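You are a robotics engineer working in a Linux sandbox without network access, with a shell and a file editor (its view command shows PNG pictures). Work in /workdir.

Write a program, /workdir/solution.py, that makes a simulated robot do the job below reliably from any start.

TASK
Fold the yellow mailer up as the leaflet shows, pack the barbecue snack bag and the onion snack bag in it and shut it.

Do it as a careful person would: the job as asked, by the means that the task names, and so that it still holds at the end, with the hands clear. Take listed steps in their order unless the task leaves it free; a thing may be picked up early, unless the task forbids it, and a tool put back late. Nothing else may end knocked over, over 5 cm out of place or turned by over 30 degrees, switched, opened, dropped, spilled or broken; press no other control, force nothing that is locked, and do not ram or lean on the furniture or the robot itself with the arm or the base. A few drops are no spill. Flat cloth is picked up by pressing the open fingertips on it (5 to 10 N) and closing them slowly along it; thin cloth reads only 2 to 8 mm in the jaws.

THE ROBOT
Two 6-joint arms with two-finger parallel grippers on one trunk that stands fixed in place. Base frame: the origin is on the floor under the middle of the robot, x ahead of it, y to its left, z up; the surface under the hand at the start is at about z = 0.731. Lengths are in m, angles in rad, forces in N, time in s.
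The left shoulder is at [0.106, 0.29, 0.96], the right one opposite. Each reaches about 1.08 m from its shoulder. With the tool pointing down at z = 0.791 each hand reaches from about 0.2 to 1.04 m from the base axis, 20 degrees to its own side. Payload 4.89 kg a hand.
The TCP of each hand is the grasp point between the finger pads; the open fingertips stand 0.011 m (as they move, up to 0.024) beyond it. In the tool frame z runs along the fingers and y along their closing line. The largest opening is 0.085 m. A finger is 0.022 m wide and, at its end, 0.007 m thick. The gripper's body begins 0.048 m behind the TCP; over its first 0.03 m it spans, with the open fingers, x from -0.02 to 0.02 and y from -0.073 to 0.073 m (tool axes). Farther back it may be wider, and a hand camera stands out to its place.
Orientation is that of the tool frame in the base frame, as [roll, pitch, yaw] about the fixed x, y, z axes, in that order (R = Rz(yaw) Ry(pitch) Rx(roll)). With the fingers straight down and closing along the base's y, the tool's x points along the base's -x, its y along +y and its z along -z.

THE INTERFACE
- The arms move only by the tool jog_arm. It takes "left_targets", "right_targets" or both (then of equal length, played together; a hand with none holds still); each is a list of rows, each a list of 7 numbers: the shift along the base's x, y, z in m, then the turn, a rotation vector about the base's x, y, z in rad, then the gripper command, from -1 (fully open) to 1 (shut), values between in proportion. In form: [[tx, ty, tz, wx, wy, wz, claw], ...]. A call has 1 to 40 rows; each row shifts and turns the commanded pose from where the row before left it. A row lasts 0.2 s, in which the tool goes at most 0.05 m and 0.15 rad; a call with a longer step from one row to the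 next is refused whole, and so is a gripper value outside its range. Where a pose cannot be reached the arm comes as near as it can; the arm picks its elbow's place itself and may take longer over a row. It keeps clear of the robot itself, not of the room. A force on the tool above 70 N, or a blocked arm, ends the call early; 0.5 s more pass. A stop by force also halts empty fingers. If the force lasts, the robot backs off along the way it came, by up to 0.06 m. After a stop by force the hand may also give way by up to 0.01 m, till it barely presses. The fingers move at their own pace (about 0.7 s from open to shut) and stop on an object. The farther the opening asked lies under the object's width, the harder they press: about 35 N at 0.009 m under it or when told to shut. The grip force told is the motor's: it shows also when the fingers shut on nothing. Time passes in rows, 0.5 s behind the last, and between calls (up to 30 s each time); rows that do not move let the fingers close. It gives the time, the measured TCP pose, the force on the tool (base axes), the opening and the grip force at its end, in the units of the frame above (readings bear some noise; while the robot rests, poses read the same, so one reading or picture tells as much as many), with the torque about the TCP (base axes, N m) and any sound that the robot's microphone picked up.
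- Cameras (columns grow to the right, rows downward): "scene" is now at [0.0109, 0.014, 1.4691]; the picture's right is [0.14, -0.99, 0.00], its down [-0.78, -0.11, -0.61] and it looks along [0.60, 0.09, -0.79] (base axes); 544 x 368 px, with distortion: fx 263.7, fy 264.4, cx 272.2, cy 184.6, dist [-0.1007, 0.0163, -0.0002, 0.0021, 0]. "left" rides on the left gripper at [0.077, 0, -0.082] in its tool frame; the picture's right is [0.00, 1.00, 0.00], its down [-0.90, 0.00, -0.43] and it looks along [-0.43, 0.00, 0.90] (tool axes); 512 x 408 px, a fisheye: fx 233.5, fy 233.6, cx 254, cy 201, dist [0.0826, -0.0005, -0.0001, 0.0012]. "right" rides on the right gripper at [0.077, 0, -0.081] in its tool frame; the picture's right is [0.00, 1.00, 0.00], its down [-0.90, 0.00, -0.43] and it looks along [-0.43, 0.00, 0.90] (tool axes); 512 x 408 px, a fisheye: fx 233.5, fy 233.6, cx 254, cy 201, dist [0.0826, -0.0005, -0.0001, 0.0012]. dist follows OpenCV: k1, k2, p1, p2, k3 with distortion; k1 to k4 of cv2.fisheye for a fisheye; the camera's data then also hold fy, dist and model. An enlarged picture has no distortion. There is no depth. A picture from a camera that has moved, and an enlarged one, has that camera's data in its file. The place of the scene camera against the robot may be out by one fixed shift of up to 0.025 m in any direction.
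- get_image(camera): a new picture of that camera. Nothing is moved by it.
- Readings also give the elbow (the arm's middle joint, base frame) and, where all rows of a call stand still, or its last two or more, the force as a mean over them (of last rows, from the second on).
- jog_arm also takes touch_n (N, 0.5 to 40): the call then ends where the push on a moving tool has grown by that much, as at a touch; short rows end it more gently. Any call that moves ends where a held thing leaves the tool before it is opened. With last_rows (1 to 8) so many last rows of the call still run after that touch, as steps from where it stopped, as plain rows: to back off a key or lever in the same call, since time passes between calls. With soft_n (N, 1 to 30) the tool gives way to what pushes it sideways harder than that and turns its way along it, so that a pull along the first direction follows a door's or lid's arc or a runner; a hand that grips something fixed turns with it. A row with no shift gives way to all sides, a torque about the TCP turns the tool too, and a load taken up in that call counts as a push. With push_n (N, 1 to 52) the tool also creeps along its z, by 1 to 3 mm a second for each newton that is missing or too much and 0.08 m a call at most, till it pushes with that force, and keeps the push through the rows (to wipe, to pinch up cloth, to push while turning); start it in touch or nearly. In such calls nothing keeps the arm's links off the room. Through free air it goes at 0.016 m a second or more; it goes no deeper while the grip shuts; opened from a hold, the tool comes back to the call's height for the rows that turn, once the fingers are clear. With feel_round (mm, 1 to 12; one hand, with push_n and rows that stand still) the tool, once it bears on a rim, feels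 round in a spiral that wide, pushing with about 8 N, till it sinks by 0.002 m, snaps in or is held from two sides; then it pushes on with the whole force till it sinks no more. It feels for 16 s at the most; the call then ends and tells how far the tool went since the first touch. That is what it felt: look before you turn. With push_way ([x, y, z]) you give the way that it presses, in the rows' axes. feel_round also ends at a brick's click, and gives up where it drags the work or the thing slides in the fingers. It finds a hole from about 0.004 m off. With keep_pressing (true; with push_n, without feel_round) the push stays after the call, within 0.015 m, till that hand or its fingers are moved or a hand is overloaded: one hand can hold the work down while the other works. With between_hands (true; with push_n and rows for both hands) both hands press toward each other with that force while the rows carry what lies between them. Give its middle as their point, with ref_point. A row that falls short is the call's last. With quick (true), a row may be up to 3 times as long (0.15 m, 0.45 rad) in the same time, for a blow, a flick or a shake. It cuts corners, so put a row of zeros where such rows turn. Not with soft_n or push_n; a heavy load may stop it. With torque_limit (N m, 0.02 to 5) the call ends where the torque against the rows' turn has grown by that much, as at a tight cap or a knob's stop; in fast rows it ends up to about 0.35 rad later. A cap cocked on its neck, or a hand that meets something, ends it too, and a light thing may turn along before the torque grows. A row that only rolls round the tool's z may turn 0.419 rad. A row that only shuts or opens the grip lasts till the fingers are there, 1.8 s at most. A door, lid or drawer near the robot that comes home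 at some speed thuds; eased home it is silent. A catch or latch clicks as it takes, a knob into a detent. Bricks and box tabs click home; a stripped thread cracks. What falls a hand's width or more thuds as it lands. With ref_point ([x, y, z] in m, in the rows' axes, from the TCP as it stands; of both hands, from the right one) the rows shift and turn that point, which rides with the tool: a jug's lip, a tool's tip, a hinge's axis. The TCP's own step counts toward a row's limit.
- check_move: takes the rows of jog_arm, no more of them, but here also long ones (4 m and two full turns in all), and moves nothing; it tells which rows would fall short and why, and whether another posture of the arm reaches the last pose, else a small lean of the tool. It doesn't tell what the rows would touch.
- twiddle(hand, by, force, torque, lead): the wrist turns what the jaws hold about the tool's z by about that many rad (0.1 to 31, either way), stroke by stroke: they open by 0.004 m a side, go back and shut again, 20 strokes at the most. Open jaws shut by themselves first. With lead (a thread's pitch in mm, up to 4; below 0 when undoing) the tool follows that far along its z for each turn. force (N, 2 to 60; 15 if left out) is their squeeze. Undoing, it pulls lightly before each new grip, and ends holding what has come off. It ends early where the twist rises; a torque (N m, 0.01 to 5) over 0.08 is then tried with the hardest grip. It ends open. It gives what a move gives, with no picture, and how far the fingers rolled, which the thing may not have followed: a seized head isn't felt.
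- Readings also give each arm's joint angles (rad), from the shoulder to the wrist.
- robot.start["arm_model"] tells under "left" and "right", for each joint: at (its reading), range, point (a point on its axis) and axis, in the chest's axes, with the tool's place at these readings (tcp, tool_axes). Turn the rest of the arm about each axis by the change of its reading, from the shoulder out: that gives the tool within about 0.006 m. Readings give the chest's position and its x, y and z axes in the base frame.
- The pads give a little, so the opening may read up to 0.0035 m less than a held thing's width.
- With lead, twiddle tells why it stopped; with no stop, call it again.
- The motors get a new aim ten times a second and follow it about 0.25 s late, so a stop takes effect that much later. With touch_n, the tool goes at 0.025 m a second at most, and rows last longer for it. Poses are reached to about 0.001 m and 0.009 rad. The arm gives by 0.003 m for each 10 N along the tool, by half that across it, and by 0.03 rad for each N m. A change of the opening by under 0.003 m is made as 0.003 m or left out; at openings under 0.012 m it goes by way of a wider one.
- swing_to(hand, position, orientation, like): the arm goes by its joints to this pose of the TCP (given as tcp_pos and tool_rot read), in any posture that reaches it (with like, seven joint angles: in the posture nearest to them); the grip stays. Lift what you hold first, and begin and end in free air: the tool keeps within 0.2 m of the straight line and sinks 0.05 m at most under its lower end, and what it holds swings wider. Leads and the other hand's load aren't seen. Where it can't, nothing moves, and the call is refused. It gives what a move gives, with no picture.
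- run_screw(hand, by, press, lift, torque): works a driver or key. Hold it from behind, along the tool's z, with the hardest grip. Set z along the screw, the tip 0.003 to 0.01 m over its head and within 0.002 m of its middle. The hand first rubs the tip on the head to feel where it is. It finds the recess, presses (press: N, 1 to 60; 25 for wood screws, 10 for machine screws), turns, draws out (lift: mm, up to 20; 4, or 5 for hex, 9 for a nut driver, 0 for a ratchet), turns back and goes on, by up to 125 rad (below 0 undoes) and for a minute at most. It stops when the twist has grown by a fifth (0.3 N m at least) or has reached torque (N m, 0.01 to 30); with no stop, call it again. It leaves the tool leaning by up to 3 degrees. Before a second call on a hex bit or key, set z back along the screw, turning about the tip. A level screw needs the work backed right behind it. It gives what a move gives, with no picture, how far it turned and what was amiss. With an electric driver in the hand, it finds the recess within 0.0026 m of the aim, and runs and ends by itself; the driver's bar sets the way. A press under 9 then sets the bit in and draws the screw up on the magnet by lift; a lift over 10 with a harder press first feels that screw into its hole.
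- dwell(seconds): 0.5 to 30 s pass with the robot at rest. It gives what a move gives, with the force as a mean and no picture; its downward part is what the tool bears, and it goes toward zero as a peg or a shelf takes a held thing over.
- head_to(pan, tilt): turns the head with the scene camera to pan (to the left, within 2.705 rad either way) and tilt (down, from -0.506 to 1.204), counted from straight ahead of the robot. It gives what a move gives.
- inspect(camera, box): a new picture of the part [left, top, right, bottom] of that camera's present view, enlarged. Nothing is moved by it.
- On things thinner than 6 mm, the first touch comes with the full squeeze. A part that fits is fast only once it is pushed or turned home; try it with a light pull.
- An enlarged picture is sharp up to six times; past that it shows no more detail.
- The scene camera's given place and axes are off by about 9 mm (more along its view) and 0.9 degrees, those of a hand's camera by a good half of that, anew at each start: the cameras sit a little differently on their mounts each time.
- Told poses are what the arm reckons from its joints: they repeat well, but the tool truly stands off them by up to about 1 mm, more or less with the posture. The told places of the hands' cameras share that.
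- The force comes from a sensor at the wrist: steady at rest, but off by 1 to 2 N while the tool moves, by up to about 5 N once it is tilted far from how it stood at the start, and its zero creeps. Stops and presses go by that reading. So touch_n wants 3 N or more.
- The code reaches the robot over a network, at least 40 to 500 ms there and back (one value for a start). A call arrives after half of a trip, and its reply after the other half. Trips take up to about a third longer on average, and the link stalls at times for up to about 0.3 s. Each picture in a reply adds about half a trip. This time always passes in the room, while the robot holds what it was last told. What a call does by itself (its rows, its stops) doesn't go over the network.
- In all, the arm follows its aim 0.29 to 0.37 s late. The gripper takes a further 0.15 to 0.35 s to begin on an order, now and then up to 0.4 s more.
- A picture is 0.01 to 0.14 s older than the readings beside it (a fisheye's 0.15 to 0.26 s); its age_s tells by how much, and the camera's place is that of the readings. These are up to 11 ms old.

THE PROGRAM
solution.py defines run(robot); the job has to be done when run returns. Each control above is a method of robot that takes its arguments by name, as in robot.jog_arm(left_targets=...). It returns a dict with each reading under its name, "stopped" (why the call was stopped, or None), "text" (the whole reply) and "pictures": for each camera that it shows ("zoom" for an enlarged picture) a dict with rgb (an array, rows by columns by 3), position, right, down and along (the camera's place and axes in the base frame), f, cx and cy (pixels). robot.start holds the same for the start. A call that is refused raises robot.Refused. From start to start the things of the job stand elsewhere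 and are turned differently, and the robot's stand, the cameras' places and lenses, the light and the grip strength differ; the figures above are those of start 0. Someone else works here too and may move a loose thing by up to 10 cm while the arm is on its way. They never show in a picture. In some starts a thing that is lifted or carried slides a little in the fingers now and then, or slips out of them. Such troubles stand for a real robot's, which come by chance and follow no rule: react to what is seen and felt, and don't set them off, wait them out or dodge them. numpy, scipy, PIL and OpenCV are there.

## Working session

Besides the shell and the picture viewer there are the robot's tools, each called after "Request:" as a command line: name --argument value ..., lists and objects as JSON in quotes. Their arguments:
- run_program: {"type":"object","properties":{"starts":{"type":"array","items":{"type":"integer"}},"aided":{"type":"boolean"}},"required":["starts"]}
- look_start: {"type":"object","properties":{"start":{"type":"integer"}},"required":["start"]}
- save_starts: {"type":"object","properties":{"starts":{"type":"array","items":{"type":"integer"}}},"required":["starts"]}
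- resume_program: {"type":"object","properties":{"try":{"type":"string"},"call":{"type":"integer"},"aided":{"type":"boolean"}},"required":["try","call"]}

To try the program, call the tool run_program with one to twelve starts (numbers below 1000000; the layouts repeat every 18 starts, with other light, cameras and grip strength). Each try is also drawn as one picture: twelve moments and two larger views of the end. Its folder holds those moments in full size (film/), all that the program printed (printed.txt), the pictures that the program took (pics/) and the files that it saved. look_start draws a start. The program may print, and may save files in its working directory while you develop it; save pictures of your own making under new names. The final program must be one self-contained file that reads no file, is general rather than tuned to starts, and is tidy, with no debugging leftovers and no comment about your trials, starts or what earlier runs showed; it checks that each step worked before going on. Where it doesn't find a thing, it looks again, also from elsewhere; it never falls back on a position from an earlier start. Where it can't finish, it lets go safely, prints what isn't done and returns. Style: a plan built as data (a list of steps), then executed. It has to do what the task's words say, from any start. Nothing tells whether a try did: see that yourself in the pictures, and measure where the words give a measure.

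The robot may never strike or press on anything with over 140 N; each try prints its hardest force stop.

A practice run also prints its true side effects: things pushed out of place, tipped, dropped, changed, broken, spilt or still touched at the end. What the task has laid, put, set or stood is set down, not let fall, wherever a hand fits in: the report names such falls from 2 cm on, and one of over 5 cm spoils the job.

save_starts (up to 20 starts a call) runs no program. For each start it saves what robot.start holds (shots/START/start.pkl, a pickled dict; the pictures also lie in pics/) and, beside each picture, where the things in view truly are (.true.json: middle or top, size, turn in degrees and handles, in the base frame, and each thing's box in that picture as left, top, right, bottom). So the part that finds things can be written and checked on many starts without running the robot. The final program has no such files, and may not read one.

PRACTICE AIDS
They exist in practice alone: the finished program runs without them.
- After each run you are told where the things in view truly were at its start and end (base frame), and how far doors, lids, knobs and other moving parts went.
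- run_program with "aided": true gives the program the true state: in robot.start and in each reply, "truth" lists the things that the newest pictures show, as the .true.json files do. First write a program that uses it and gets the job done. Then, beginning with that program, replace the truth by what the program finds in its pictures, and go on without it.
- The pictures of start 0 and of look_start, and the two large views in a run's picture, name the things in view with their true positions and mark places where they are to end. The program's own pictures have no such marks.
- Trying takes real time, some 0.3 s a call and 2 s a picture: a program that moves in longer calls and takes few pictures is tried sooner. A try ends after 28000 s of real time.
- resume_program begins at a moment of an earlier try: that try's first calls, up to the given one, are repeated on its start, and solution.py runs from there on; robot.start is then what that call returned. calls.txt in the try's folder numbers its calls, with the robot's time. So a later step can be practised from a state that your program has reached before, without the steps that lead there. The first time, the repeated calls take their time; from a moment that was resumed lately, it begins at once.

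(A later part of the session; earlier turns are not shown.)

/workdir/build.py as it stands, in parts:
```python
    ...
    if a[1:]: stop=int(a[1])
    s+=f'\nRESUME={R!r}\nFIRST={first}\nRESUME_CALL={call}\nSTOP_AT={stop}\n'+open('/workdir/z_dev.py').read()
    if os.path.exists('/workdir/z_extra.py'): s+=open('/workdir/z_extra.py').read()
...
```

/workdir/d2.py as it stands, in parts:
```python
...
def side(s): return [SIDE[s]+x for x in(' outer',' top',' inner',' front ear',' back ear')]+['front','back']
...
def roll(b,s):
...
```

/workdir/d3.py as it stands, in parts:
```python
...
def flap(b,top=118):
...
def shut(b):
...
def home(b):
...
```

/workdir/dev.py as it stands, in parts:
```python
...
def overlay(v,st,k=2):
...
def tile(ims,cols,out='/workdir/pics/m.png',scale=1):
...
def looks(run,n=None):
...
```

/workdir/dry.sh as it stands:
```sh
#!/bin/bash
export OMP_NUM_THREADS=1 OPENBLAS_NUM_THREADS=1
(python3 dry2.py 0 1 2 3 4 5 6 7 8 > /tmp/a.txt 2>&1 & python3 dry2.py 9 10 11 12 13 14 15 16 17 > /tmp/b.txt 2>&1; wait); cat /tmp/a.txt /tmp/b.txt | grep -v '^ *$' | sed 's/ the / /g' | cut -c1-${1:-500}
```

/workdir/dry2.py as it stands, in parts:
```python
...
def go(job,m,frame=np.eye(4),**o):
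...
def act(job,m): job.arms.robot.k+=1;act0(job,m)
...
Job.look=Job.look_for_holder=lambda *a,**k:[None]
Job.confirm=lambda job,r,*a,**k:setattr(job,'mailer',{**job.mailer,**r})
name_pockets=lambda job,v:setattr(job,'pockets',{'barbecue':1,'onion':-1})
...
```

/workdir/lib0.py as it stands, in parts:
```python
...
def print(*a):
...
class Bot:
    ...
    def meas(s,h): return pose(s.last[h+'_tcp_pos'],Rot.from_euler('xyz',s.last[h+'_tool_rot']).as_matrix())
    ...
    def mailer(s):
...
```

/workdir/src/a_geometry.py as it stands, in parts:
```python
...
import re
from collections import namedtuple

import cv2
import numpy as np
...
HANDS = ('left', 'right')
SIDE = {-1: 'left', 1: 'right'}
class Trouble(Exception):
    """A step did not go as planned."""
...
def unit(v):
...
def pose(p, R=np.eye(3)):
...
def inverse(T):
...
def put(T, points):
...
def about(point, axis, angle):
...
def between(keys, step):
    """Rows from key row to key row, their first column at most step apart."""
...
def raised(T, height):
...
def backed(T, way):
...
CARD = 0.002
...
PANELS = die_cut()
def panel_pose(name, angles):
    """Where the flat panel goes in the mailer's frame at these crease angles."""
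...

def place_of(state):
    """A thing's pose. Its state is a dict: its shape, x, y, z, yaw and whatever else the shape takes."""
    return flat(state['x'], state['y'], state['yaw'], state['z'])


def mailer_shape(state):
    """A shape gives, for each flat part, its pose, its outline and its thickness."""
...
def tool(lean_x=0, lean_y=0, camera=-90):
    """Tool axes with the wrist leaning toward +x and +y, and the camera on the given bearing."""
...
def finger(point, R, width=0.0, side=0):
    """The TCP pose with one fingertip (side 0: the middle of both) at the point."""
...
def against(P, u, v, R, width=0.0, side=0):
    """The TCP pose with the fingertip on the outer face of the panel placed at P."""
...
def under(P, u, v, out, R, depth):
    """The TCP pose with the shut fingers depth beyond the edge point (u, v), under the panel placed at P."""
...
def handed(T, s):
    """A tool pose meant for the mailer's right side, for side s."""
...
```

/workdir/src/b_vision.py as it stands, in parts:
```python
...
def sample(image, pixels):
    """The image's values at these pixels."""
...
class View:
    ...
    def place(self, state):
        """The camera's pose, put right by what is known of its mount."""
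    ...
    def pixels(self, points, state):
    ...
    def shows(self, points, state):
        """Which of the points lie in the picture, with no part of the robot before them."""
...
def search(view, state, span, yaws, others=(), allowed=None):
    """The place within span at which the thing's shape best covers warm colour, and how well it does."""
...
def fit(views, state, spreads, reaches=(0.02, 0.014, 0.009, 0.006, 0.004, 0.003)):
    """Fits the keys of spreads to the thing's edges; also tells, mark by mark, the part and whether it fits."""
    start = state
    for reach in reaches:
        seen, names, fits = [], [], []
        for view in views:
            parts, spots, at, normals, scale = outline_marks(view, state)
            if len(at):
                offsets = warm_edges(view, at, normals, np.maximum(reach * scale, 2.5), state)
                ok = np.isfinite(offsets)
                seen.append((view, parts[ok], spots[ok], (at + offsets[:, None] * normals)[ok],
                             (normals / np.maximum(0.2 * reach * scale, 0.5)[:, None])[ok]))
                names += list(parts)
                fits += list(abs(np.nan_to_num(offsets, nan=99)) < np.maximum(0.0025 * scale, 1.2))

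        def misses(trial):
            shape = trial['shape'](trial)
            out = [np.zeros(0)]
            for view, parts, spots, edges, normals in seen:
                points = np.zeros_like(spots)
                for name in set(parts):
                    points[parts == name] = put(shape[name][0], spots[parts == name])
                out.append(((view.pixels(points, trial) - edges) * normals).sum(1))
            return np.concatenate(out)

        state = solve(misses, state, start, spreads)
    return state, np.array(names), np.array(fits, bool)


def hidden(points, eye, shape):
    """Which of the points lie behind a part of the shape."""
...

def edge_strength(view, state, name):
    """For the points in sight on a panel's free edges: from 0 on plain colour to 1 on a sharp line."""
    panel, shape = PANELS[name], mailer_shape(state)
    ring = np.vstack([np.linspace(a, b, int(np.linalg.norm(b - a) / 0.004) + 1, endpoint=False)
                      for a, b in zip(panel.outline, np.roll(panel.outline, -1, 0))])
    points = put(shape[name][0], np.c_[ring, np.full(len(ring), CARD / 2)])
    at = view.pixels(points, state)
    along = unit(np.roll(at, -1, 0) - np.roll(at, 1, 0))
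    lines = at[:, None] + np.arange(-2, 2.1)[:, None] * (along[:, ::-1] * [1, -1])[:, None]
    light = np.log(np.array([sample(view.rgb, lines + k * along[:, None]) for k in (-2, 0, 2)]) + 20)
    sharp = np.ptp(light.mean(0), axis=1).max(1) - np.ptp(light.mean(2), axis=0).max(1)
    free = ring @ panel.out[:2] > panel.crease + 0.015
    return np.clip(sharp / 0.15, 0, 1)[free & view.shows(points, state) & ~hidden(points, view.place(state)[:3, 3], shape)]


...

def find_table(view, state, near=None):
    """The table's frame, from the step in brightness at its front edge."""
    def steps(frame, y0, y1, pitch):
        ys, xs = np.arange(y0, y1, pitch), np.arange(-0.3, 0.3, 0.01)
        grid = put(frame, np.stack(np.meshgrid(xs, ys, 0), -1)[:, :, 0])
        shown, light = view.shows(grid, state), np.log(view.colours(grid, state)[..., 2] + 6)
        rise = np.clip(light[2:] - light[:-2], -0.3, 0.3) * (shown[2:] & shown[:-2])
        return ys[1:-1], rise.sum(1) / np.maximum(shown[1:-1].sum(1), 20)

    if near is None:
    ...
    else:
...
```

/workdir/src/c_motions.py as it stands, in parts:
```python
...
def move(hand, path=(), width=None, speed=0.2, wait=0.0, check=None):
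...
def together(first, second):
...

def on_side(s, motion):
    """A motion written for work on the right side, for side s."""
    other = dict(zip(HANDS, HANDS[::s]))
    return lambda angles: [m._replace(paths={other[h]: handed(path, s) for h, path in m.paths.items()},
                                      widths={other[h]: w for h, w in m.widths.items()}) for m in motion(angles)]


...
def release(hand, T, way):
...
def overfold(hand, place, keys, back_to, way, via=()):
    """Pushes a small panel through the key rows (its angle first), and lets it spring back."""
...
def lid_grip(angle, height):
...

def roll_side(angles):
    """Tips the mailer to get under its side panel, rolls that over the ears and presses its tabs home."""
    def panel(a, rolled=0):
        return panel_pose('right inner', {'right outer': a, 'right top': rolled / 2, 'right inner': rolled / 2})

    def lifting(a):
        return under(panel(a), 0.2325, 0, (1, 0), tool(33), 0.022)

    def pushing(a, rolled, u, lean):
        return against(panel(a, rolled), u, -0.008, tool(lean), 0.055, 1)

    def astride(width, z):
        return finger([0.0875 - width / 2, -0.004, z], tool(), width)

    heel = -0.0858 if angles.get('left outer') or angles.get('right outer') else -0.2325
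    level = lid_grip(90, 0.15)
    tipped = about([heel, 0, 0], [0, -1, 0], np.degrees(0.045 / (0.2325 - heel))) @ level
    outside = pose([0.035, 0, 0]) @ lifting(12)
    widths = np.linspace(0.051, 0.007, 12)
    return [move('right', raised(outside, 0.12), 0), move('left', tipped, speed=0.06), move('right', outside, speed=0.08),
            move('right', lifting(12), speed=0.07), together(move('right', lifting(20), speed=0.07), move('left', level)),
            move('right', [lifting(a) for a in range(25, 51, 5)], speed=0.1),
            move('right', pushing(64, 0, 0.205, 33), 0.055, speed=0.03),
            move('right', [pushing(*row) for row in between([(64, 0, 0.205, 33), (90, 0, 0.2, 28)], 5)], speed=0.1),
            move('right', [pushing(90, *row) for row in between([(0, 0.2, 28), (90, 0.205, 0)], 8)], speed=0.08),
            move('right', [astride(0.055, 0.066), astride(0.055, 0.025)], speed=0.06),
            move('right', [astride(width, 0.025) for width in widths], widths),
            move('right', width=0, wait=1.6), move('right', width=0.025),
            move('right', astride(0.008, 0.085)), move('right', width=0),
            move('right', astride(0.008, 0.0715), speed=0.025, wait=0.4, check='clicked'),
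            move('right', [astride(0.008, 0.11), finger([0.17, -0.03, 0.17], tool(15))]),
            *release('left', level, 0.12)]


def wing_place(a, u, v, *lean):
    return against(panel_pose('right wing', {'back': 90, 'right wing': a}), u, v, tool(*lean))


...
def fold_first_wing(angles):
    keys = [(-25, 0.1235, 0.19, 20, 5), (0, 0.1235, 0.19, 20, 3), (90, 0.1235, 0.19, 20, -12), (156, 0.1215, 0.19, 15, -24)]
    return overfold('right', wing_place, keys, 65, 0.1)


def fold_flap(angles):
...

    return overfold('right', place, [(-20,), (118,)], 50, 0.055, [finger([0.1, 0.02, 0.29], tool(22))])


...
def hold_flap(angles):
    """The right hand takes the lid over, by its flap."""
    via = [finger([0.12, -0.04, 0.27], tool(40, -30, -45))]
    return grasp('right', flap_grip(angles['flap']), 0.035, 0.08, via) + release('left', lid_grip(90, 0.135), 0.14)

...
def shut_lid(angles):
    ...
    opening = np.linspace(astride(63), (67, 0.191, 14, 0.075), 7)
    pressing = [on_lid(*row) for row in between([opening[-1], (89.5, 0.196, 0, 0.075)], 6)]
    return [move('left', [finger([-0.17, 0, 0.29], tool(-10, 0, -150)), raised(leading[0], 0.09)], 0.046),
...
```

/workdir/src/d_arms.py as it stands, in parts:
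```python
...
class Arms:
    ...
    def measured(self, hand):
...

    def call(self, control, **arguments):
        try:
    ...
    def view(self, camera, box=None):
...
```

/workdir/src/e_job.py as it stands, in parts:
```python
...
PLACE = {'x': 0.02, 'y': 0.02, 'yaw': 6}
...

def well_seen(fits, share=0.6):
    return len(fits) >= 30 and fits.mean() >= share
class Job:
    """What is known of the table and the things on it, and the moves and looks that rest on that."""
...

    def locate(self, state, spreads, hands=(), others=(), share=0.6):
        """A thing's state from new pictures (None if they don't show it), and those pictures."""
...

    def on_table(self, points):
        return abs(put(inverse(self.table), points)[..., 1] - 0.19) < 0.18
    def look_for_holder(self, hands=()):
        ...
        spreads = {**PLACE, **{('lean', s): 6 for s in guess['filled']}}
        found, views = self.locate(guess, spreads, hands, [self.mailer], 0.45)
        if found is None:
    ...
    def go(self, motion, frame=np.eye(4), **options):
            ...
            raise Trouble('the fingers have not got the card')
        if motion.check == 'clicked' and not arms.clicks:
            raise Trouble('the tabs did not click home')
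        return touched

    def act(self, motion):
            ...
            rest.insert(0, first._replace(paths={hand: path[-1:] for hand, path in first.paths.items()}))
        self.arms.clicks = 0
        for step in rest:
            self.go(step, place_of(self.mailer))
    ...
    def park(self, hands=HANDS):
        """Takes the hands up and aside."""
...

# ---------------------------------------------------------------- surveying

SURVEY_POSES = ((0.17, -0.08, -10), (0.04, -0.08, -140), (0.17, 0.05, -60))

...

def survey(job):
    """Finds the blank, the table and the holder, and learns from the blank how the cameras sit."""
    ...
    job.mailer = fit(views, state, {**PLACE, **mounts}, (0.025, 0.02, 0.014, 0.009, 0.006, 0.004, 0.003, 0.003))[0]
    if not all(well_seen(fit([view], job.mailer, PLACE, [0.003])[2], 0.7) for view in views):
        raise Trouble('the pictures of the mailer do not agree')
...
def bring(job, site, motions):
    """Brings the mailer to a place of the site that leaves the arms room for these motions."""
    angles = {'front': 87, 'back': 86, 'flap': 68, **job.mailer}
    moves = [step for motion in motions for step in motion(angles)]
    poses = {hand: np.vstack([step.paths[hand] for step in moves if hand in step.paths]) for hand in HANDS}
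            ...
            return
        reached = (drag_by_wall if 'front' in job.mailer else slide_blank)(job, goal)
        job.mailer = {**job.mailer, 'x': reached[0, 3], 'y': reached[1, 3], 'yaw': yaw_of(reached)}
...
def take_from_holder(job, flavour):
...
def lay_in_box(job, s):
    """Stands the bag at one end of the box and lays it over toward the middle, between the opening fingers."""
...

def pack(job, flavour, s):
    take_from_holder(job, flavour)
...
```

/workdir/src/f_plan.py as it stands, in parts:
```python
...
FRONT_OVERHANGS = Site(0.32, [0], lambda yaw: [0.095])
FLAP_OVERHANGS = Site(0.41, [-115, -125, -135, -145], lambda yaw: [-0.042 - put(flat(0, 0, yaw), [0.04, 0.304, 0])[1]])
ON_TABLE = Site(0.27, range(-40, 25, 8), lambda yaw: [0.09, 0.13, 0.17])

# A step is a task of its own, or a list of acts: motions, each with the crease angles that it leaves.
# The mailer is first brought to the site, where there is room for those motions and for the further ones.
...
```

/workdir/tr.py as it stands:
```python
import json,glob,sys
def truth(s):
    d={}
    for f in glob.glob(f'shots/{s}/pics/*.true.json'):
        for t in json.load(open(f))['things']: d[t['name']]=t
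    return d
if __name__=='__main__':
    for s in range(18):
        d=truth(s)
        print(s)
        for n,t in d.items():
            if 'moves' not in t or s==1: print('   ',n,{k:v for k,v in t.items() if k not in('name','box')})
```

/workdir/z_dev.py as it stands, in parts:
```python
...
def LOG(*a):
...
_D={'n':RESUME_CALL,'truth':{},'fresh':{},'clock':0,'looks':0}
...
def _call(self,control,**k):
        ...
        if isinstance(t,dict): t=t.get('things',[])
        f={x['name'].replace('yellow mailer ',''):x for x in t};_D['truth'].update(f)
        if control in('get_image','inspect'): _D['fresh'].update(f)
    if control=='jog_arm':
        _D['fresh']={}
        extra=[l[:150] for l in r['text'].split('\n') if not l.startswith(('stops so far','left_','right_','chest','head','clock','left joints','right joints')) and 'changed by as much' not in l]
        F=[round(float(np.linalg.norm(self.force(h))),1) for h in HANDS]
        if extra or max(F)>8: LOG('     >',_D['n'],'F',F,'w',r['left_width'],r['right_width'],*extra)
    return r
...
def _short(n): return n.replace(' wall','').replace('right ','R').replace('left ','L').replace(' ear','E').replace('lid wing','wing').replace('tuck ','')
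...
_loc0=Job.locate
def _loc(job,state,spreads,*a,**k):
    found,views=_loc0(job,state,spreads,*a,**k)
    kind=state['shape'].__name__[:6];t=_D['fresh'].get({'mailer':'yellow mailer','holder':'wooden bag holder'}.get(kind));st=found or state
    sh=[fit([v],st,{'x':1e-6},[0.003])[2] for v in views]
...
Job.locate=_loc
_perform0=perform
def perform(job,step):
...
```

```bash
cd /workdir && python3 - <<'EOF'
def sub(p,a,b,new):
    s=open(p).read();i=s.index(a);j=s.index(b,i) if b else len(s);open(p,'w').write(s[:i]+new+s[j:])
def rep(p,a,b):
    s=open(p).read();assert s.count(a)==1,(a,s.count(a));open(p,'w').write(s.replace(a,b))
open('ed.py','w').write('''def sub(p,a,b,new):
    s=open(p).read();i=s.index(a);j=s.index(b,i) if b else len(s);open(p,'w').write(s[:i]+new+s[j:])
def rep(p,a,b):
    s=open(p).read();assert s.count(a)==1,(a,s.count(a));open(p,'w').write(s.replace(a,b))
A,B,C,D,E,F=['src/'+n+'.py' for n in 'a_geometry b_vision c_motions d_arms e_job f_plan'.split()]
''')
exec(open('ed.py').read())
rep(A,'''def place_of(state):''','''def riders(name):
    """The panel and all that hang on it."""
    return [name] + [rider for other, panel in PANELS.items() if panel.parent == name for rider in riders(other)]


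@lru_cache(None)
def panel_rim(name):
    """Points all round the flat panel, and which of them lie on a cut edge."""
    outline = PANELS[name].outline
    rim = np.vstack([np.linspace(a, b, int(np.linalg.norm(b - a) / 0.004) + 1, endpoint=False)
                     for a, b in zip(outline, np.roll(outline, -1, 0))])
    creased = [abs(rim @ panel.out[:2] - panel.crease) < 0.004 for other, panel in PANELS.items() if name in (other, panel.parent)]
    return np.c_[rim, np.full(len(rim), CARD / 2)], ~np.any(creased, 0)


def place_of(state):''')
rep(A,'from collections import namedtuple\n','from collections import namedtuple\nfrom functools import lru_cache\n')
sub(B,'def edge_strength','def find_table','''def edge_strength(view, state, shape, name):
    """For the points in sight on a panel's cut edges: from 0 on plain colour to 1 on a sharp line."""
    rim, cut = panel_rim(name)
    points = put(shape[name][0], rim)
    at = view.pixels(points, state)
    along = unit(np.roll(at, -1, 0) - np.roll(at, 1, 0))
    lines = at[:, None] + np.arange(-2, 2.1)[:, None] * (along[:, ::-1] * [1, -1])[:, None]
    light = np.log(np.array([sample(view.rgb, lines + k * along[:, None]) for k in (-2, 0, 2)]) + 20)
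    sharp = np.ptp(light.mean(0), axis=1).max(1) - np.ptp(light.mean(2), axis=0).max(1)
    return np.clip(sharp / 0.15, 0, 1)[cut & view.shows(points, state) & ~hidden(points, view.place(state)[:3, 3], shape)]


def crease_angle(views, state, name):
    """The angle at which the edges of a panel and its riders best match the pictures."""
    def match(angle):
        shape = mailer_shape({**state, name: angle})
        return sum((edge_strength(view, state, shape, rider) - 0.5).sum() for view in views for rider in riders(name))

    rough = max(range(-24, 121, 3), key=match)
    return max(range(rough - 2, rough + 3), key=match)


''')
# motions
sub(C,'def roll_side','def wing_place','''def roll_side(angles):
    """Tips the mailer to get under its side panel, rolls that over the ears and presses its tabs home."""
    def panel(a, rolled=0):
        return panel_pose('right inner', {'right outer': a, 'right top': rolled / 2, 'right inner': rolled / 2})

    def lifting(a):
        return under(panel(a), 0.2325, 0, (1, 0), tool(33), 0.022)

    def pushing(a, rolled, u, lean):
        return against(panel(a, rolled), u, -0.008, tool(lean), 0.055, 1)

    def astride(width, z):
        return finger([0.0875 - width / 2, -0.004, z], tool(), width)

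    heel = -0.0858 if angles.get('left outer', 0) > 45 else -0.2325
    level = lid_grip(90, 0.15)
    tipped = about([heel, 0, 0], [0, -1, 0], np.degrees(0.045 / (0.2325 - heel))) @ level
    outside, aside = pose([0.035, 0, 0]) @ lifting(12), finger([0.17, -0.03, 0.17], tool(15))
    widths = np.linspace(0.051, 0.007, 12)
    rolling = [move('right', raised(outside, 0.12), 0), move('left', tipped, speed=0.06, check='card'),
               move('right', outside, speed=0.08), move('right', lifting(12), speed=0.07),
               together(move('right', lifting(20), speed=0.07), move('left', level)),
               move('right', [lifting(a) for a in range(25, 51, 5)], speed=0.1),
               move('right', pushing(64, 0, 0.205, 33), 0.055, speed=0.03),
               move('right', [pushing(*row) for row in between([(64, 0, 0.205, 33), (90, 0, 0.2, 28)], 5)], speed=0.1),
               move('right', [pushing(90, *row) for row in between([(0, 0.2, 28), (90, 0.205, 0)], 8)], speed=0.08)]
    if min(angles.get('right outer', 0), angles.get('right top', 0)) > 70:
        rolling = [move('right', [aside, astride(0.055, 0.12)], 0.055)]
    return [*rolling, move('right', [astride(0.055, 0.066), astride(0.055, 0.025)], speed=0.06),
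            move('right', [astride(width, 0.025) for width in widths], widths),
            move('right', width=0, wait=1.6), move('right', width=0.025),
            move('right', astride(0.008, 0.085)), move('right', width=0),
            move('right', astride(0.008, 0.0685), speed=0.025, wait=0.6),
            move('right', [astride(0.008, 0.11), aside]), *release('left', level, 0.12)]


''')
rep(C,'''    return lambda angles: [m._replace(paths={other[h]: handed(path, s) for h, path in m.paths.items()},
                                      widths={other[h]: w for h, w in m.widths.items()}) for m in motion(angles)]
''','''
    def mirrored(angles):
        angles = {re.sub('left|right', lambda side: other[side[0]], name): angles[name] for name in PANELS if name in angles}
        return [m._replace(paths={other[hand]: handed(path, s) for hand, path in m.paths.items()},
                           widths={other[hand]: widths for hand, widths in m.widths.items()}) for m in motion(angles)]

    return mirrored
''')
rep(C,"    return overfold('right', wing_place, keys, 65, 0.1)\n","    return overfold('right', wing_place, keys, 65, 0.1) + release('left', lid_grip(90, 0.135), 0.12)\n")
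rep(C,"    return overfold('right', place, [(-20,), (118,)], 50, 0.055, [finger([0.1, 0.02, 0.29], tool(22))])\n",
"""    via = [finger([0.1, 0.02, 0.29], tool(22))]
    return overfold('right', place, [(-20,), (118,)], 50, 0.055, via) + release('left', lid_grip(90, 0.135), 0.12)
""")
rep(C,'''    """The right hand takes the lid over, by its flap."""\n''','')
rep(C," 0.035, 0.08, via) + release('left', lid_grip(90, 0.135), 0.14)"," 0.035, 0.08, via)")
rep(C,"(89.5, 0.196, 0, 0.075)","(91, 0.196, 0, 0.075)")
# job
sub(E,'    def locate','    def on_table','''    def locate(self, guesses, spreads, hands=(), others=(), share=0.6):
        """A thing's state from new pictures (None if they don't show it), and those pictures."""
        for span, turns in ((0, ()), (0.2, range(-60, 61, 4))):
            if span:
                wide = self.view('scene', guesses[0])
                guesses = [search(wide, guess, span, guess['yaw'] + np.array(turns), others, self.on_table)[0] for guess in guesses]
            views = self.views(guesses[0], hands)
            nearby = (search(views[0], guess, 0.06, guess['yaw'] + np.arange(-8, 9, 4), others)[0] for guess in guesses)
            found, fits = None, np.zeros(0)
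            for guess in chain(guesses, nearby):
                other, other_fits = fit(views, guess, spreads)
                if found is None or merit(other_fits) > merit(fits) + 0.05 * len(fits):
                    found, fits = other, other_fits
                if well_seen(fits, 0.85):
                    break
            if well_seen(fits, share):
                return found, views
        return None, views

    def look(self, hands=(), guesses=({},)):
        """Finds the mailer anew, with the angles of its standing walls; guesses are angles that it may have now."""
        walls = {wall: 8 if wall in guesses[0] else 3 for wall in ('front', 'back') if wall in {**self.mailer, **guesses[0]}}
        found, views = self.locate([{**self.mailer, **guess} for guess in guesses], {**PLACE, **walls}, hands)
        if found is None:
            raise Trouble('the mailer is not to be seen in the shape it should have')
        self.mailer = found
        return views

    def measure(self, goal):
        """Measures the creases of the goal, and tells whether each lies within its range."""
        views = self.look(HANDS, [{name: part * np.mean(span) for name, span in goal.items()} for part in (1, 0, 0.3, 0.6)])
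        for name in goal:
            self.mailer[name] = crease_angle(views, self.mailer, name)
        return all(low <= self.mailer[name] <= high for name, (low, high) in goal.items())

''')
rep(E,"def well_seen(",'''def merit(fits):
    return fits.sum() - 0.5 * len(fits)


def well_seen(''')
rep(A,'from functools import lru_cache\n','from functools import lru_cache\nfrom itertools import chain\n')
rep(E,"self.locate(guess, spreads","self.locate([guess], spreads")
rep(E,"PLACE, [0.003])[2]","PLACE, [0.003])[1]")
rep(E,"""        if motion.check == 'clicked' and not arms.clicks:
            raise Trouble('the tabs did not click home')
""","")
rep(E,"        self.arms.clicks = 0\n","")
rep(E,"if 'front' in job.mailer else","if job.mailer.get('front', 0) > 60 else")
rep(E,"    angles = {'front': 87, 'back': 86, 'flap': 68, **job.mailer}\n","    angles = {'front': 87, 'back': 86, 'flap': 68}\n")
rep(B,"also tells, mark by mark, the part and whether it fits.","also tells, mark by mark, whether they fit.")
rep(B,"        seen, names, fits = [], [], []\n","        seen, fits = [], []\n")
rep(B,"                names += list(parts)\n","")
rep(B,"    return state, np.array(names), np.array(fits, bool)","    return state, np.array(fits, bool)")
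rep(E,'''

# ---------------------------------------------------------------- surveying''','''
    def let_go(self):
        """Frees both hands from whatever they hold or press, and draws them back along their fingers."""
        arms = self.arms
        arms.aim = {hand: arms.measured(hand) for hand in HANDS}
        for hand in sorted(HANDS, key=arms.holds):
            if put(inverse(self.table), arms.aim[hand][:3, 3])[2] < 0.25:
                if arms.holds(hand):
                    self.go(move(hand, width=arms.reading[hand + '_width'] + 0.03, wait=0.4))
                self.go(move(hand, backed(arms.aim[hand], 0.11), speed=0.08))
        self.park()


# ---------------------------------------------------------------- surveying''')
rep(D,'''    def call(self''','''    def holds(self, hand):
        return self.reading[hand + '_gripper_force'] > 2.5 and self.reading[hand + '_width'] > 0.0008

    def call(self''')
sub(F,'# A step is a task',None,'''# A step brings the mailer to a place of its site with room for its motions and the further ones, and does its work.
# The goal of a fold gives the range in which each of its creases has to come to rest.
Step = namedtuple('Step', 'name work site motions goal further', defaults=[None, (), None, ()])
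SQUARE = (78, 102)


def fold(job, step):
    for motion in step.motions:
        job.act(motion)
    if not job.measure(step.goal):
        raise Trouble('the card has not come to its angle')


def fold_and_lock(job, step):
    clicks = job.arms.clicks
    fold(job, step)
    if job.arms.clicks == clicks:
        raise Trouble('the tabs did not click home')
    job.mailer.update({name: 89.5 for name in step.goal})


def ear_step(s, wall, *motions, further=()):
    ear = f'{SIDE[s]} {wall} ear'
    return Step(f'fold the {ear} in', fold, ON_TABLE, on_side(s, *motions), {ear: SQUARE}, on_side(s, *further))


def side_step(s):
    goal = {f'{SIDE[s]} {panel}': SQUARE for panel in ('outer', 'top', 'inner')}
    return Step(f'roll the {SIDE[s]} side wall in and lock it', fold_and_lock, ON_TABLE, on_side(s, hold_lid, roll_side), goal)


CLOSING = [hold_lid_low, fold_first_wing, fold_flap, hold_flap, fold_second_wing, pin_rim, shut_lid]

PLAN = [
    Step('find the mailer and the bags', survey),
    Step('raise the front wall', fold, FRONT_OVERHANGS, [pin_for_front, raise_front], {'front': SQUARE}),
    Step('raise the back wall', fold, FLAP_OVERHANGS, on_side(-1, pin_for_back, raise_back), {'back': (78, 94)}),
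    ear_step(-1, 'front', hold_front, fold_front_ear, further=[hold_lid, fold_back_ear]),
    ear_step(-1, 'back', hold_lid, fold_back_ear),
    ear_step(1, 'front', hold_front, fold_front_ear, further=[hold_lid, fold_back_ear, hold_lid, roll_side]),
    ear_step(1, 'back', hold_lid, fold_back_ear),
    side_step(1),
    side_step(-1),
    Step('pack the barbecue snack bag', pack, ON_TABLE, [packing_reach], 'barbecue', CLOSING),
    Step('pack the onion snack bag', pack, ON_TABLE, [packing_reach], 'onion'),
    Step('fold the right wing in', fold, ON_TABLE, [hold_lid_low, fold_first_wing], {'right wing': SQUARE}),
    Step('fold the tuck flap over', fold, ON_TABLE, [hold_lid_low, fold_flap], {'flap': (55, 80)}),
    Step('fold the left wing in', fold, ON_TABLE, [hold_flap, fold_second_wing], {'left wing': SQUARE}),
    Step('shut the lid', fold, ON_TABLE, [pin_rim, shut_lid], {'lid': (85, 95)}),
]


def perform(job, step):
    if step.site:
        bring(job, step.site, [*step.motions, *step.further])
    step.work(job, step)
    job.park()


def attempt(job, step, tries=4):
    """Tells whether the step got done; after each trouble the hands let go and the mailer is looked at anew."""
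    for tried in range(tries):
        try:
            if tried and isinstance(step.goal, dict):
                job.measure(step.goal)
            perform(job, step)
            return True
        except Trouble as trouble:
            print(f'{step.name}: {trouble}')
            with suppress(Trouble):
                job.let_go()
    return False


def run(robot):
    job = Job(robot)
    for i, step in enumerate(PLAN):
        if not attempt(job, step):
            print('Not done: ' + '; '.join(left.name for left in PLAN[i:]))
            return
    print('The mailer is folded up, packed and shut.')
''')
rep(A,'from functools','from contextlib import suppress\nfrom functools')
rep(C,'''def on_side(s, motion):
    """A motion written for work on the right side, for side s."""''','''def on_side(s, *motions):
    """Motions written for work on the right side, for side s."""''')
rep(C,"    def mirrored(angles):","    def mirrored(motion, angles):")
rep(C,"    return mirrored\n","    return [partial(mirrored, motion) for motion in motions]\n")
rep(A,'import lru_cache','import lru_cache, partial')
rep(E,"def survey(job):","def survey(job, step):")
sub(E,"def pack(job",None,'''def pack(job, step):
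    take_from_holder(job, step.goal)
    lay_in_box(job, 1 if step.goal == 'barbecue' else -1)
    job.look(['right'])


''')
# dev
rep('z_dev.py',"""def _loc(job,state,spreads,*a,**k):
    found,views=_loc0(job,state,spreads,*a,**k)
""","""def _loc(job,state,spreads,*a,**k):
    found,views=_loc0(job,state,spreads,*a,**k);state=state[0]
""")
rep('z_dev.py',"_perform0=perform","""_meas0=Job.measure
def _meas(job,goal):
    r=_meas0(job,goal);T={_short(n):v.get('now') for n,v in _D['fresh'].items()}
    LOG('  measure',r,' '.join('%s=%s/%s'%(_short(n),job.mailer[n],T.get(_short(n))) for n in goal));return r
Job.measure=_meas
_perform0=perform""")
rep('z_dev.py',"for x in t};_D['truth'].update(f)","""for x in t}
        for n in('yellow mailer','wooden bag holder','barbecue snack bag','onion snack bag'):
            if n in f and n in _D['truth']:
                d=np.subtract(f[n]['centre'],_D['truth'][n]['centre'])
                if np.linalg.norm(d)>0.012: LOG('     jump',_D['n'],n[:6],d,'to',f[n]['centre'],f[n]['yaw'],f[n].get('tilt'),[q.name for q in _tb.extract_stack()][-7:-3])
        _D['truth'].update(f)""")
rep('z_dev.py',"if extra or max(F)>8:","if extra and not('row 3 (left' in extra[0]) or max(F)>22 or min(F)>9:")
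rep('dry2.py',"Job.confirm=lambda job,r,*a,**k:setattr(job,'mailer',{**job.mailer,**r})","""def meas(job,g): job.mailer={**job.mailer,**{n:np.mean(v)-2 for n,v in g.items()}};job.arms.clicks+=1;return True
Job.measure=meas""")
EOF
cat > t2.py <<'EOF'
exec(open('dev.py').read())
TN={'left wing':'left lid wing','right wing':'right lid wing','flap':'tuck flap','front':'front wall','back':'back wall'}
for s in('left','right'): TN.update({s+' outer':s+' outer wall',s+' inner':s+' inner wall',s+' top':s+' wall top'})
for L in looks(sys.argv[1]):
    if len(L['views'])<3 or not L['found']: continue
    out=[];t0=time.time()
    for n in sys.argv[2].split(','):
        a=crease_angle(L['views'],L['found'],n);t=L['truth'].get(TN.get(n,n),{}).get('now',L['found'].get(n,0))
        out.append('%s%d/%d'%('!!' if abs(a-t)>8 else '',a,t))
    print(L['n'],*out,'%.1f'%(time.time()-t0))
EOF
python3 t2.py 042_start13 'front,back,right outer,right top,right inner,left outer,left top,left inner,lid'; ./dry.sh 400 | grep -v cpu
```

```text
49 84/88 1/0 0/0 0/0 0/0 0/0 0/0 0/0 1/0 6.7
75 85/87 85/84 2/0 3/0 4/0 1/0 1/0 1/0 0/0 6.8
101 86/87 84/83 -1/0 2/0 3/0 -1/0 -1/0 -1/0 1/0 7.3
118 87/87 87/85 0/0 1/0 1/0 0/0 1/0 1/0 1/1 7.2
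145 88/86 85/84 2/0 4/0 4/0 -1/0 1/0 -2/0 0/1 6.9
161 87/86 88/85 2/0 4/0 4/0 0/0 -1/0 -1/0 2/1 7.0
190 87/87 90/89 88/89 96/89 96/90 0/0 1/0 1/0 1/1 7.1
220 87/87 91/89 88/89 93/89 93/89 94/89 87/88 87/91 1/1 6.9
275 88/89 90/89 93/89 96/89 96/89 90/89 87/88 87/91 1/0 7.0
283 89/89 90/89 88/89 96/89 96/89 89/89 92/88 92/91 0/0 6.9
300 88/88 90/90 91/89 96/89 96/90 93/89 95/88 95/91 -1/0 6.8
315 88/89 96/91 87/89 96/89 96/90 88/89 85/88 85/91 81/88 6.9
     raise front wall:slide_blank r joint 5; raise front wall:park r joint -38; raise front wall:act2 l room 1; raise front wall:slide_blank l room 1
     fold left front ea:act3 l joint 9; fold right front e:act3 arms1/30 7; fold right front e:act3 arms1/23 3
```

```bash
cd /workdir && python3 - <<'EOF'
exec(open('ed.py').read())
rep(B,'''    rough = max(range(-24, 121, 3), key=match)
    return max(range(rough - 2, rough + 3), key=match)
''','''    angles = np.arange(-24, 121, 3)
    matches = np.array([match(angle) for angle in angles])
    weights = np.exp((matches - matches.max()) / 6) * (abs(angles - angles[matches.argmax()]) < 10)
    return fit(views, {**state, name: np.average(angles, weights=weights)}, {name: 2}, (0.012, 0.006, 0.003))[0][name]
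''')
rep('z_dev.py',"(_short(n),job.mailer[n],","(_short(n),round(job.mailer[n]),")
EOF
python3 t2.py 042_start13 'front,back,right outer,right top,right inner,left outer,left top,left inner,lid,left front ear,left back ear,right wing,flap'
python3 - <<'EOF'
exec(open('dev.py').read())
ims=[]
for L in looks('042_start13',[315]):
    for v in L['views']: ims.append(overlay(v,L['found'],1))
tile(ims,3,scale=0.85)
EOF
```

```text
49 86/88 0/0 0/0 0/0 0/0 0/0 0/0 0/0 0/0 -11/-12 1/0 0/0 0/0 8.6
75 86/87 85/84 0/0 1/0 1/0 0/0 0/0 0/0 0/0 -6/-12 -1/0 1/0 0/1 8.8
101 85/87 83/83 0/0 0/0 0/0 0/0 0/0 0/0 0/0 89/86 -1/-1 0/0 2/1 8.8
118 85/87 86/85 0/0 0/0 0/0 0/0 0/0 0/0 0/1 86/86 87/89 0/0 1/1 8.5
145 85/86 84/84 0/0 1/0 1/0 0/0 0/0 0/0 0/1 89/86 88/89 0/0 0/1 8.3
161 85/86 86/85 1/0 2/0 2/0 0/0 0/0 0/0 0/1 89/88 89/89 0/0 2/0 8.7
190 84/87 89/89 !!80/89 94/89 94/90 0/0 1/0 1/0 1/1 91/86 90/89 0/0 3/0 8.5
220 87/87 89/89 88/89 94/89 94/89 89/89 88/88 90/91 0/1 85/89 87/89 0/0 2/0 8.3
275 87/89 90/89 88/89 94/89 94/89 89/89 87/88 88/91 0/0 87/89 87/89 87/89 1/0 8.2
283 87/89 90/89 89/89 93/89 93/89 89/89 92/88 92/91 0/0 84/89 88/89 88/89 67/67 8.8
300 88/88 90/90 85/89 94/89 94/90 89/89 93/88 93/91 0/0 85/89 88/89 92/89 66/67 9.0
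315 87/89 91/91 88/89 93/89 94/90 89/89 86/88 86/91 85/88 86/89 86/89 !!115/89 85/91 9.5
```

View /workdir/pics/m.png

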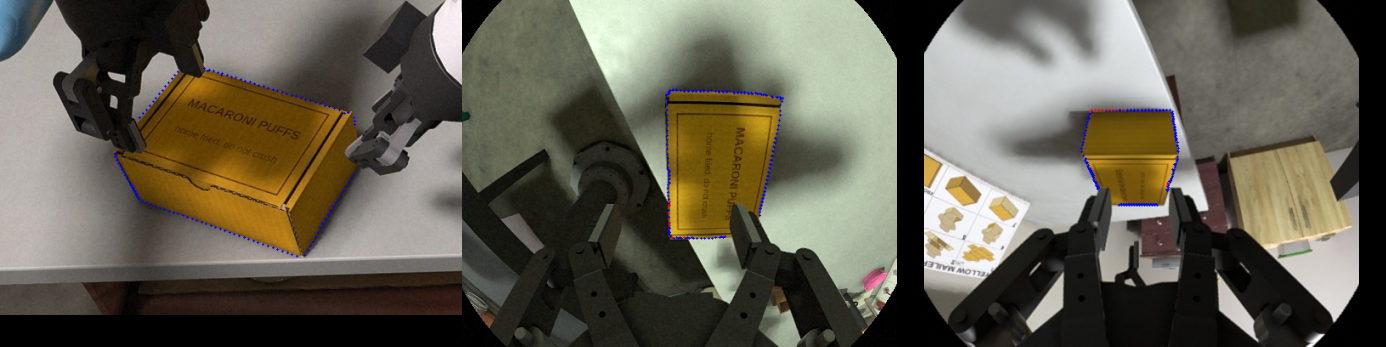

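```bash
cd /workdir && python3 - <<'EOF'
exec(open('ed.py').read())
rep(F,"{'lid': (85, 95)}","{'lid': (82, 98), 'flap': (78, 125)}")
rep(F,"{panel}': SQUARE for","{panel}': (70, 110) for")
EOF
cat > sum.sh <<'EOF'
#!/bin/bash
# sum.sh RUN [width]
for d in runs/$1_*; do echo "=== $d"; grep -v -e '^## step' -e '^  look' -e 'measure True' -e 'heard: click, click$' $d/log.txt | grep -v "jump.*yellow.*\(drag_by\|slide_bl\)" | grep -v "jump.*\(barbec\|onion\).*\(carry\|lay_in\)" | cut -c1-${2:-220}; grep LOST $d/log.txt | cut -c1-150; done
EOF
chmod +x sum.sh; python3 build.py dev
```

```text
(no output)
```

Request:
run_program --starts '[0,1,2,3,5,6,10,14]' --aided true

```text
start 0: the program crashed; ended at 48 s after 24 calls; force stops 0; side effects: none; picture: runs/043_start0/film.png
truly, at the start (base frame, m): yellow mailer middle [0.519, 0.26, 0.732], turned -25.0 degrees; barbecue snack bag middle [0.618, -0.052, 0.798], turned 11.0 degrees; yellow mailer inside top [0.521, 0.264, 0.733], turned -25.0 degrees; onion snack bag middle [0.605, 0.013, 0.798], turned 11.0 degrees; yellow mailer left back ear middle [0.459, 0.388, 0.732], turned to 0.0 degrees (shut 90.0, open 0.0); yellow mailer left lid wing middle [0.502, 0.471, 0.732], turned to 0.0 degrees (shut 90.0, open 0.0); yellow mailer back wall middle [0.558, 0.344, 0.732], turned to -0.0 degrees (shut 90.0, open 0.0); yellow mailer lid middle [0.597, 0.426, 0.732], turned to 0.0 degrees (shut 90.0, open 0.0); yellow mailer left outer wall middle [0.409, 0.312, 0.732], turned to -0.0 degrees (shut 90.0, open 0.0); yellow mailer left wall top middle [0.374, 0.328, 0.732], turned to -0.0 degrees (shut 90.0, open 0.0); yellow mailer left inner wall middle [0.34, 0.344, 0.732], turned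 to -0.0 degrees (shut 90.0, open 0.0); yellow mailer tuck flap middle [0.634, 0.505, 0.732], turned to -0.0 degrees (shut 90.0, open 0.0); yellow mailer right lid wing middle [0.692, 0.382, 0.732], turned to 0.0 degrees (shut 90.0, open 0.0); yellow mailer right back ear middle [0.656, 0.296, 0.732], turned to 0.0 degrees (shut 90.0, open 0.0); yellow mailer left front ear middle [0.383, 0.224, 0.732], turned to -0.0 degrees (shut 90.0, open 0.0); wooden bag holder middle [0.611, -0.02, 0.755], turned 11.0 degrees
truly, at the end (base frame, m): yellow mailer middle [0.52, 0.26, 0.732], turned -25.0 degrees; barbecue snack bag middle [0.618, -0.052, 0.798], turned 11.0 degrees; yellow mailer inside top [0.521, 0.264, 0.733], turned -25.0 degrees; onion snack bag middle [0.605, 0.013, 0.798], turned 11.0 degrees; yellow mailer left lid wing middle [0.502, 0.471, 0.732], turned to 0.0 degrees (shut 90.0, open 0.0); wooden bag holder middle [0.611, -0.02, 0.755], turned 11.0 degrees; yellow mailer left back ear middle [0.46, 0.388, 0.732], turned to 0.0 degrees (shut 90.0, open 0.0); yellow mailer lid middle [0.597, 0.426, 0.732], turned to 0.0 degrees (shut 90.0, open 0.0); yellow mailer tuck flap middle [0.634, 0.505, 0.732], turned to 0.0 degrees (shut 90.0, open 0.0); yellow mailer left inner wall middle [0.34, 0.344, 0.732], turned to -0.0 degrees (shut 90.0, open 0.0); yellow mailer left wall top middle [0.374, 0.328, 0.732], turned to -0.0 degrees (shut 90.0, open 0.0); bag spout middle [0.735, -0.199, 0.764], turned -86.0 degrees; yellow mailer left outer wall middle [0.409, 0.312, 0.732], turned to 0.0 degrees (shut 90.0, open 0.0); yellow mailer back wall middle [0.559, 0.344, 0.732], turned to -0.0 degrees (shut 90.0, open 0.0); yellow mailer right front ear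 middle [0.58, 0.133, 0.732], turned to 0.0 degrees (shut 90.0, open 0.0); yellow mailer front wall middle [0.481, 0.177, 0.732], turned to 0.0 degrees (shut 90.0, open 0.0)
truly, parts that move: yellow mailer left back ear turns from 90 (shut) to 0 (open) degrees: 0 at the start, 0 to 0 on the way, 0 at the end; yellow mailer left lid wing turns from 90 (shut) to 0 (open) degrees: 0 at the start, 0 to 0 on the way, 0 at the end; yellow mailer back wall turns from 90 (shut) to 0 (open) degrees: -0 at the start, -0 to -0 on the way, -0 at the end; yellow mailer lid turns from 90 (shut) to 0 (open) degrees: 0 at the start, 0 to 0 on the way, 0 at the end; yellow mailer left outer wall turns from 90 (shut) to 0 (open) degrees: -0 at the start, -0 to -0 on the way, 0 at the end; yellow mailer left wall top turns from 90 (shut) to 0 (open) degrees: -0 at the start, -0 to -0 on the way, -0 at the end; yellow mailer left inner wall turns from 90 (shut) to 0 (open) degrees: -0 at the start, -0 to -0 on the way, -0 at the end; yellow mailer tuck flap turns from 90 (shut) to 0 (open) degrees: -0 at the start, -0 to -0 on the way, 0 at the end
Traceback (most recent call last):
  File "solution.py", line 1526, in run
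    try: _run0(robot)
         ~~~~~^^^^^^^
  File "solution.py", line 1439, in run
    if not attempt(job, step):
           ~~~~~~~^^^^^^^^^^^
  File "solution.py", line 1427, in attempt
    perform(job, step)
    ~~~~~~~^^^^^^^^^^^
  File "solution.py", line 1511, in perform
    try: return _perform0(job,step)
                ~~~~~~~~~^^^^^^^^^^
  File "solution.py", line 1417, in perform
    step.work(job, step)
    ~~~~~~~~~^^^^^^^^^^^
  File "solution.py", line 1160, in survey
    job.look_for_holder()
    ~~~~~~~~~~~~~~~~~~~^^
  File "solution.py", line 1004, in look_for_holder
    found, views = self.locate([guess], spreads, hands, [self.mailer], 0.45)
                   ~~~~~~~~~~~^^^^^^^^^^^^^^^^^^^^^^^^^^^^^^^^^^^^^^^^^^^^^^
  File "solution.py", line 1486, in _loc
    sh=[fit([v],st,{'x':1e-6},[0.003])[2] for v in views]
        ~~~~~~~~~~~~~~~~~~~~~~~~~~~~~~^^^
IndexError: tuple index out of range

start 1: the program crashed; ended at 48 s after 24 calls; force stops 0; side effects: none; picture: runs/043_start1/film.png
truly, at the start (base frame, m): yellow mailer middle [0.578, 0.194, 0.739], turned -92.0 degrees; barbecue snack bag middle [0.612, -0.114, 0.806], turned -38.0 degrees; yellow mailer inside top [0.582, 0.194, 0.74], turned -92.0 degrees; onion snack bag middle [0.652, -0.062, 0.806], turned -37.0 degrees; wooden bag holder middle [0.631, -0.088, 0.763], turned -38.0 degrees; yellow mailer left outer wall middle [0.582, 0.316, 0.739], turned to 0.0 degrees (shut 90.0, open 0.0); yellow mailer left front ear middle [0.492, 0.306, 0.739], turned to -0.0 degrees (shut 90.0, open 0.0); yellow mailer left wall top middle [0.584, 0.354, 0.739], turned to -0.0 degrees (shut 90.0, open 0.0); yellow mailer left inner wall middle [0.585, 0.392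, 0.739], turned to -0.0 degrees (shut 90.0, open 0.0); yellow mailer right inner wall middle [0.57, -0.004, 0.739], turned to -0.0 degrees (shut 90.0, open 0.0); yellow mailer front wall middle [0.486, 0.197, 0.739], turned to -0.0 degrees (shut 90.0, open 0.0); yellow mailer left back ear middle [0.672, 0.299, 0.739], turned to 0.0 degrees (shut 90.0, open 0.0); yellow mailer right wall top middle [0.571, 0.034, 0.739], turned to -0.0 degrees (shut 90.0, open 0.0); yellow mailer right outer wall middle [0.573, 0.072, 0.739], turned to 0.0 degrees (shut 90.0, open 0.0); yellow mailer back wall middle [0.67, 0.19, 0.739], turned to 0.0 degrees (shut 90.0, open 0.0); yellow mailer right front ear middle [0.483, 0.089, 0.739], turned to -0.0 degrees (shut 90.0, open 0.0)
truly, at the end (base frame, m): yellow mailer middle [0.578, 0.194, 0.739], turned -92.0 degrees; barbecue snack bag middle [0.612, -0.114, 0.806], turned -38.0 degrees; yellow mailer inside top [0.582, 0.194, 0.74], turned -92.0 degrees; onion snack bag middle [0.652, -0.062, 0.806], turned -37.0 degrees; wooden bag holder middle [0.631, -0.088, 0.763], turned -38.0 degrees; yellow mailer right inner wall middle [0.57, -0.004, 0.739], turned to -0.0 degrees (shut 90.0, open 0.0); yellow mailer left inner wall middle [0.585, 0.392, 0.739], turned to -0.0 degrees (shut 90.0, open 0.0); yellow mailer right wall top middle [0.571, 0.034, 0.739], turned to -0.0 degrees (shut 90.0, open 0.0); yellow mailer left wall top middle [0.584, 0.354, 0.739], turned to -0.0 degrees (shut 90.0, open 0.0); yellow mailer left front ear middle [0.492, 0.306, 0.739], turned to -0.0 degrees (shut 90.0, open 0.0); yellow mailer right outer wall middle [0.573, 0.072, 0.739], turned to 0.0 degrees (shut 90.0, open 0.0); yellow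 mailer left outer wall middle [0.582, 0.316, 0.739], turned to 0.0 degrees (shut 90.0, open 0.0); yellow mailer right front ear middle [0.483, 0.089, 0.739], turned to -0.0 degrees (shut 90.0, open 0.0); yellow mailer right back ear middle [0.664, 0.082, 0.739], turned to 0.0 degrees (shut 90.0, open 0.0); bag spout middle [0.792, -0.236, 0.771], turned -86.0 degrees; yellow mailer left back ear middle [0.672, 0.299, 0.739], turned to 0.0 degrees (shut 90.0, open 0.0)
truly, parts that move: yellow mailer left outer wall turns from 90 (shut) to 0 (open) degrees: 0 at the start, 0 to 0 on the way, 0 at the end; yellow mailer left front ear turns from 90 (shut) to 0 (open) degrees: -0 at the start, -0 to -0 on the way, -0 at the end; yellow mailer left wall top turns from 90 (shut) to 0 (open) degrees: -0 at the start, -0 to -0 on the way, -0 at the end; yellow mailer left inner wall turns from 90 (shut) to 0 (open) degrees: -0 at the start, -0 to -0 on the way, -0 at the end; yellow mailer right inner wall turns from 90 (shut) to 0 (open) degrees: -0 at the start, -0 to -0 on the way, -0 at the end; yellow mailer front wall turns from 90 (shut) to 0 (open) degrees: -0 at the start, -0 to -0 on the way, -0 at the end; yellow mailer left back ear turns from 90 (shut) to 0 (open) degrees: 0 at the start, 0 to 0 on the way, 0 at the end; yellow mailer right wall top turns from 90 (shut) to 0 (open) degrees: -0 at the start, -0 to -0 on the way, -0 at the end
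Traceback (most recent call last):
  File "solution.py", line 1526, in run
    try: _run0(robot)
         ~~~~~^^^^^^^
  File "solution.py", line 1439, in run
    if not attempt(job, step):
           ~~~~~~~^^^^^^^^^^^
  File "solution.py", line 1427, in attempt
    perform(job, step)
    ~~~~~~~^^^^^^^^^^^
  File "solution.py", line 1511, in perform
    try: return _perform0(job,step)
                ~~~~~~~~~^^^^^^^^^^
  File "solution.py", line 1417, in perform
    step.work(job, step)
    ~~~~~~~~~^^^^^^^^^^^
  File "solution.py", line 1160, in survey
    job.look_for_holder()
    ~~~~~~~~~~~~~~~~~~~^^
  File "solution.py", line 1004, in look_for_holder
    found, views = self.locate([guess], spreads, hands, [self.mailer], 0.45)
                   ~~~~~~~~~~~^^^^^^^^^^^^^^^^^^^^^^^^^^^^^^^^^^^^^^^^^^^^^^
  File "solution.py", line 1486, in _loc
    sh=[fit([v],st,{'x':1e-6},[0.003])[2] for v in views]
        ~~~~~~~~~~~~~~~~~~~~~~~~~~~~~~^^^
IndexError: tuple index out of range

start 2: the program crashed; ended at 54 s after 24 calls; force stops 0; side effects: none; picture: runs/043_start2/film.png
truly, at the start (base frame, m): yellow mailer middle [0.688, -0.054, 0.733], turned -110.0 degrees; barbecue snack bag middle [0.522, -0.384, 0.799], turned -105.0 degrees; yellow mailer inside top [0.692, -0.056, 0.734], turned -110.0 degrees; onion snack bag middle [0.586, -0.401, 0.799], turned -105.0 degrees; yellow mailer left front ear middle [0.642, 0.079, 0.733], turned to -0.0 degrees (shut 90.0, open 0.0); yellow mailer left outer wall middle [0.731, 0.06, 0.733], turned to -0.0 degrees (shut 90.0, open 0.0); yellow mailer front wall middle [0.603, -0.022, 0.733], turned to 0.0 degrees (shut 90.0, open 0.0); yellow mailer left wall top middle [0.744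, 0.096, 0.733], turned to 0.0 degrees (shut 90.0, open 0.0); yellow mailer left inner wall middle [0.758, 0.131, 0.733], turned to 0.0 degrees (shut 90.0, open 0.0); yellow mailer left back ear middle [0.811, 0.016, 0.733], turned to 0.0 degrees (shut 90.0, open 0.0); yellow mailer back wall middle [0.775, -0.086, 0.733], turned to -0.0 degrees (shut 90.0, open 0.0); yellow mailer right front ear middle [0.566, -0.124, 0.733], turned to -0.0 degrees (shut 90.0, open 0.0); yellow mailer right outer wall middle [0.646, -0.168, 0.733], turned to -0.0 degrees (shut 90.0, open 0.0); wooden bag holder middle [0.554, -0.392, 0.756], turned -105.0 degrees; yellow mailer right back ear middle [0.735, -0.187, 0.733], turned to 0.0 degrees (shut 90.0, open 0.0); yellow mailer right wall top middle [0.632, -0.204, 0.733], turned to 0.0 degrees (shut 90.0, open 0.0)
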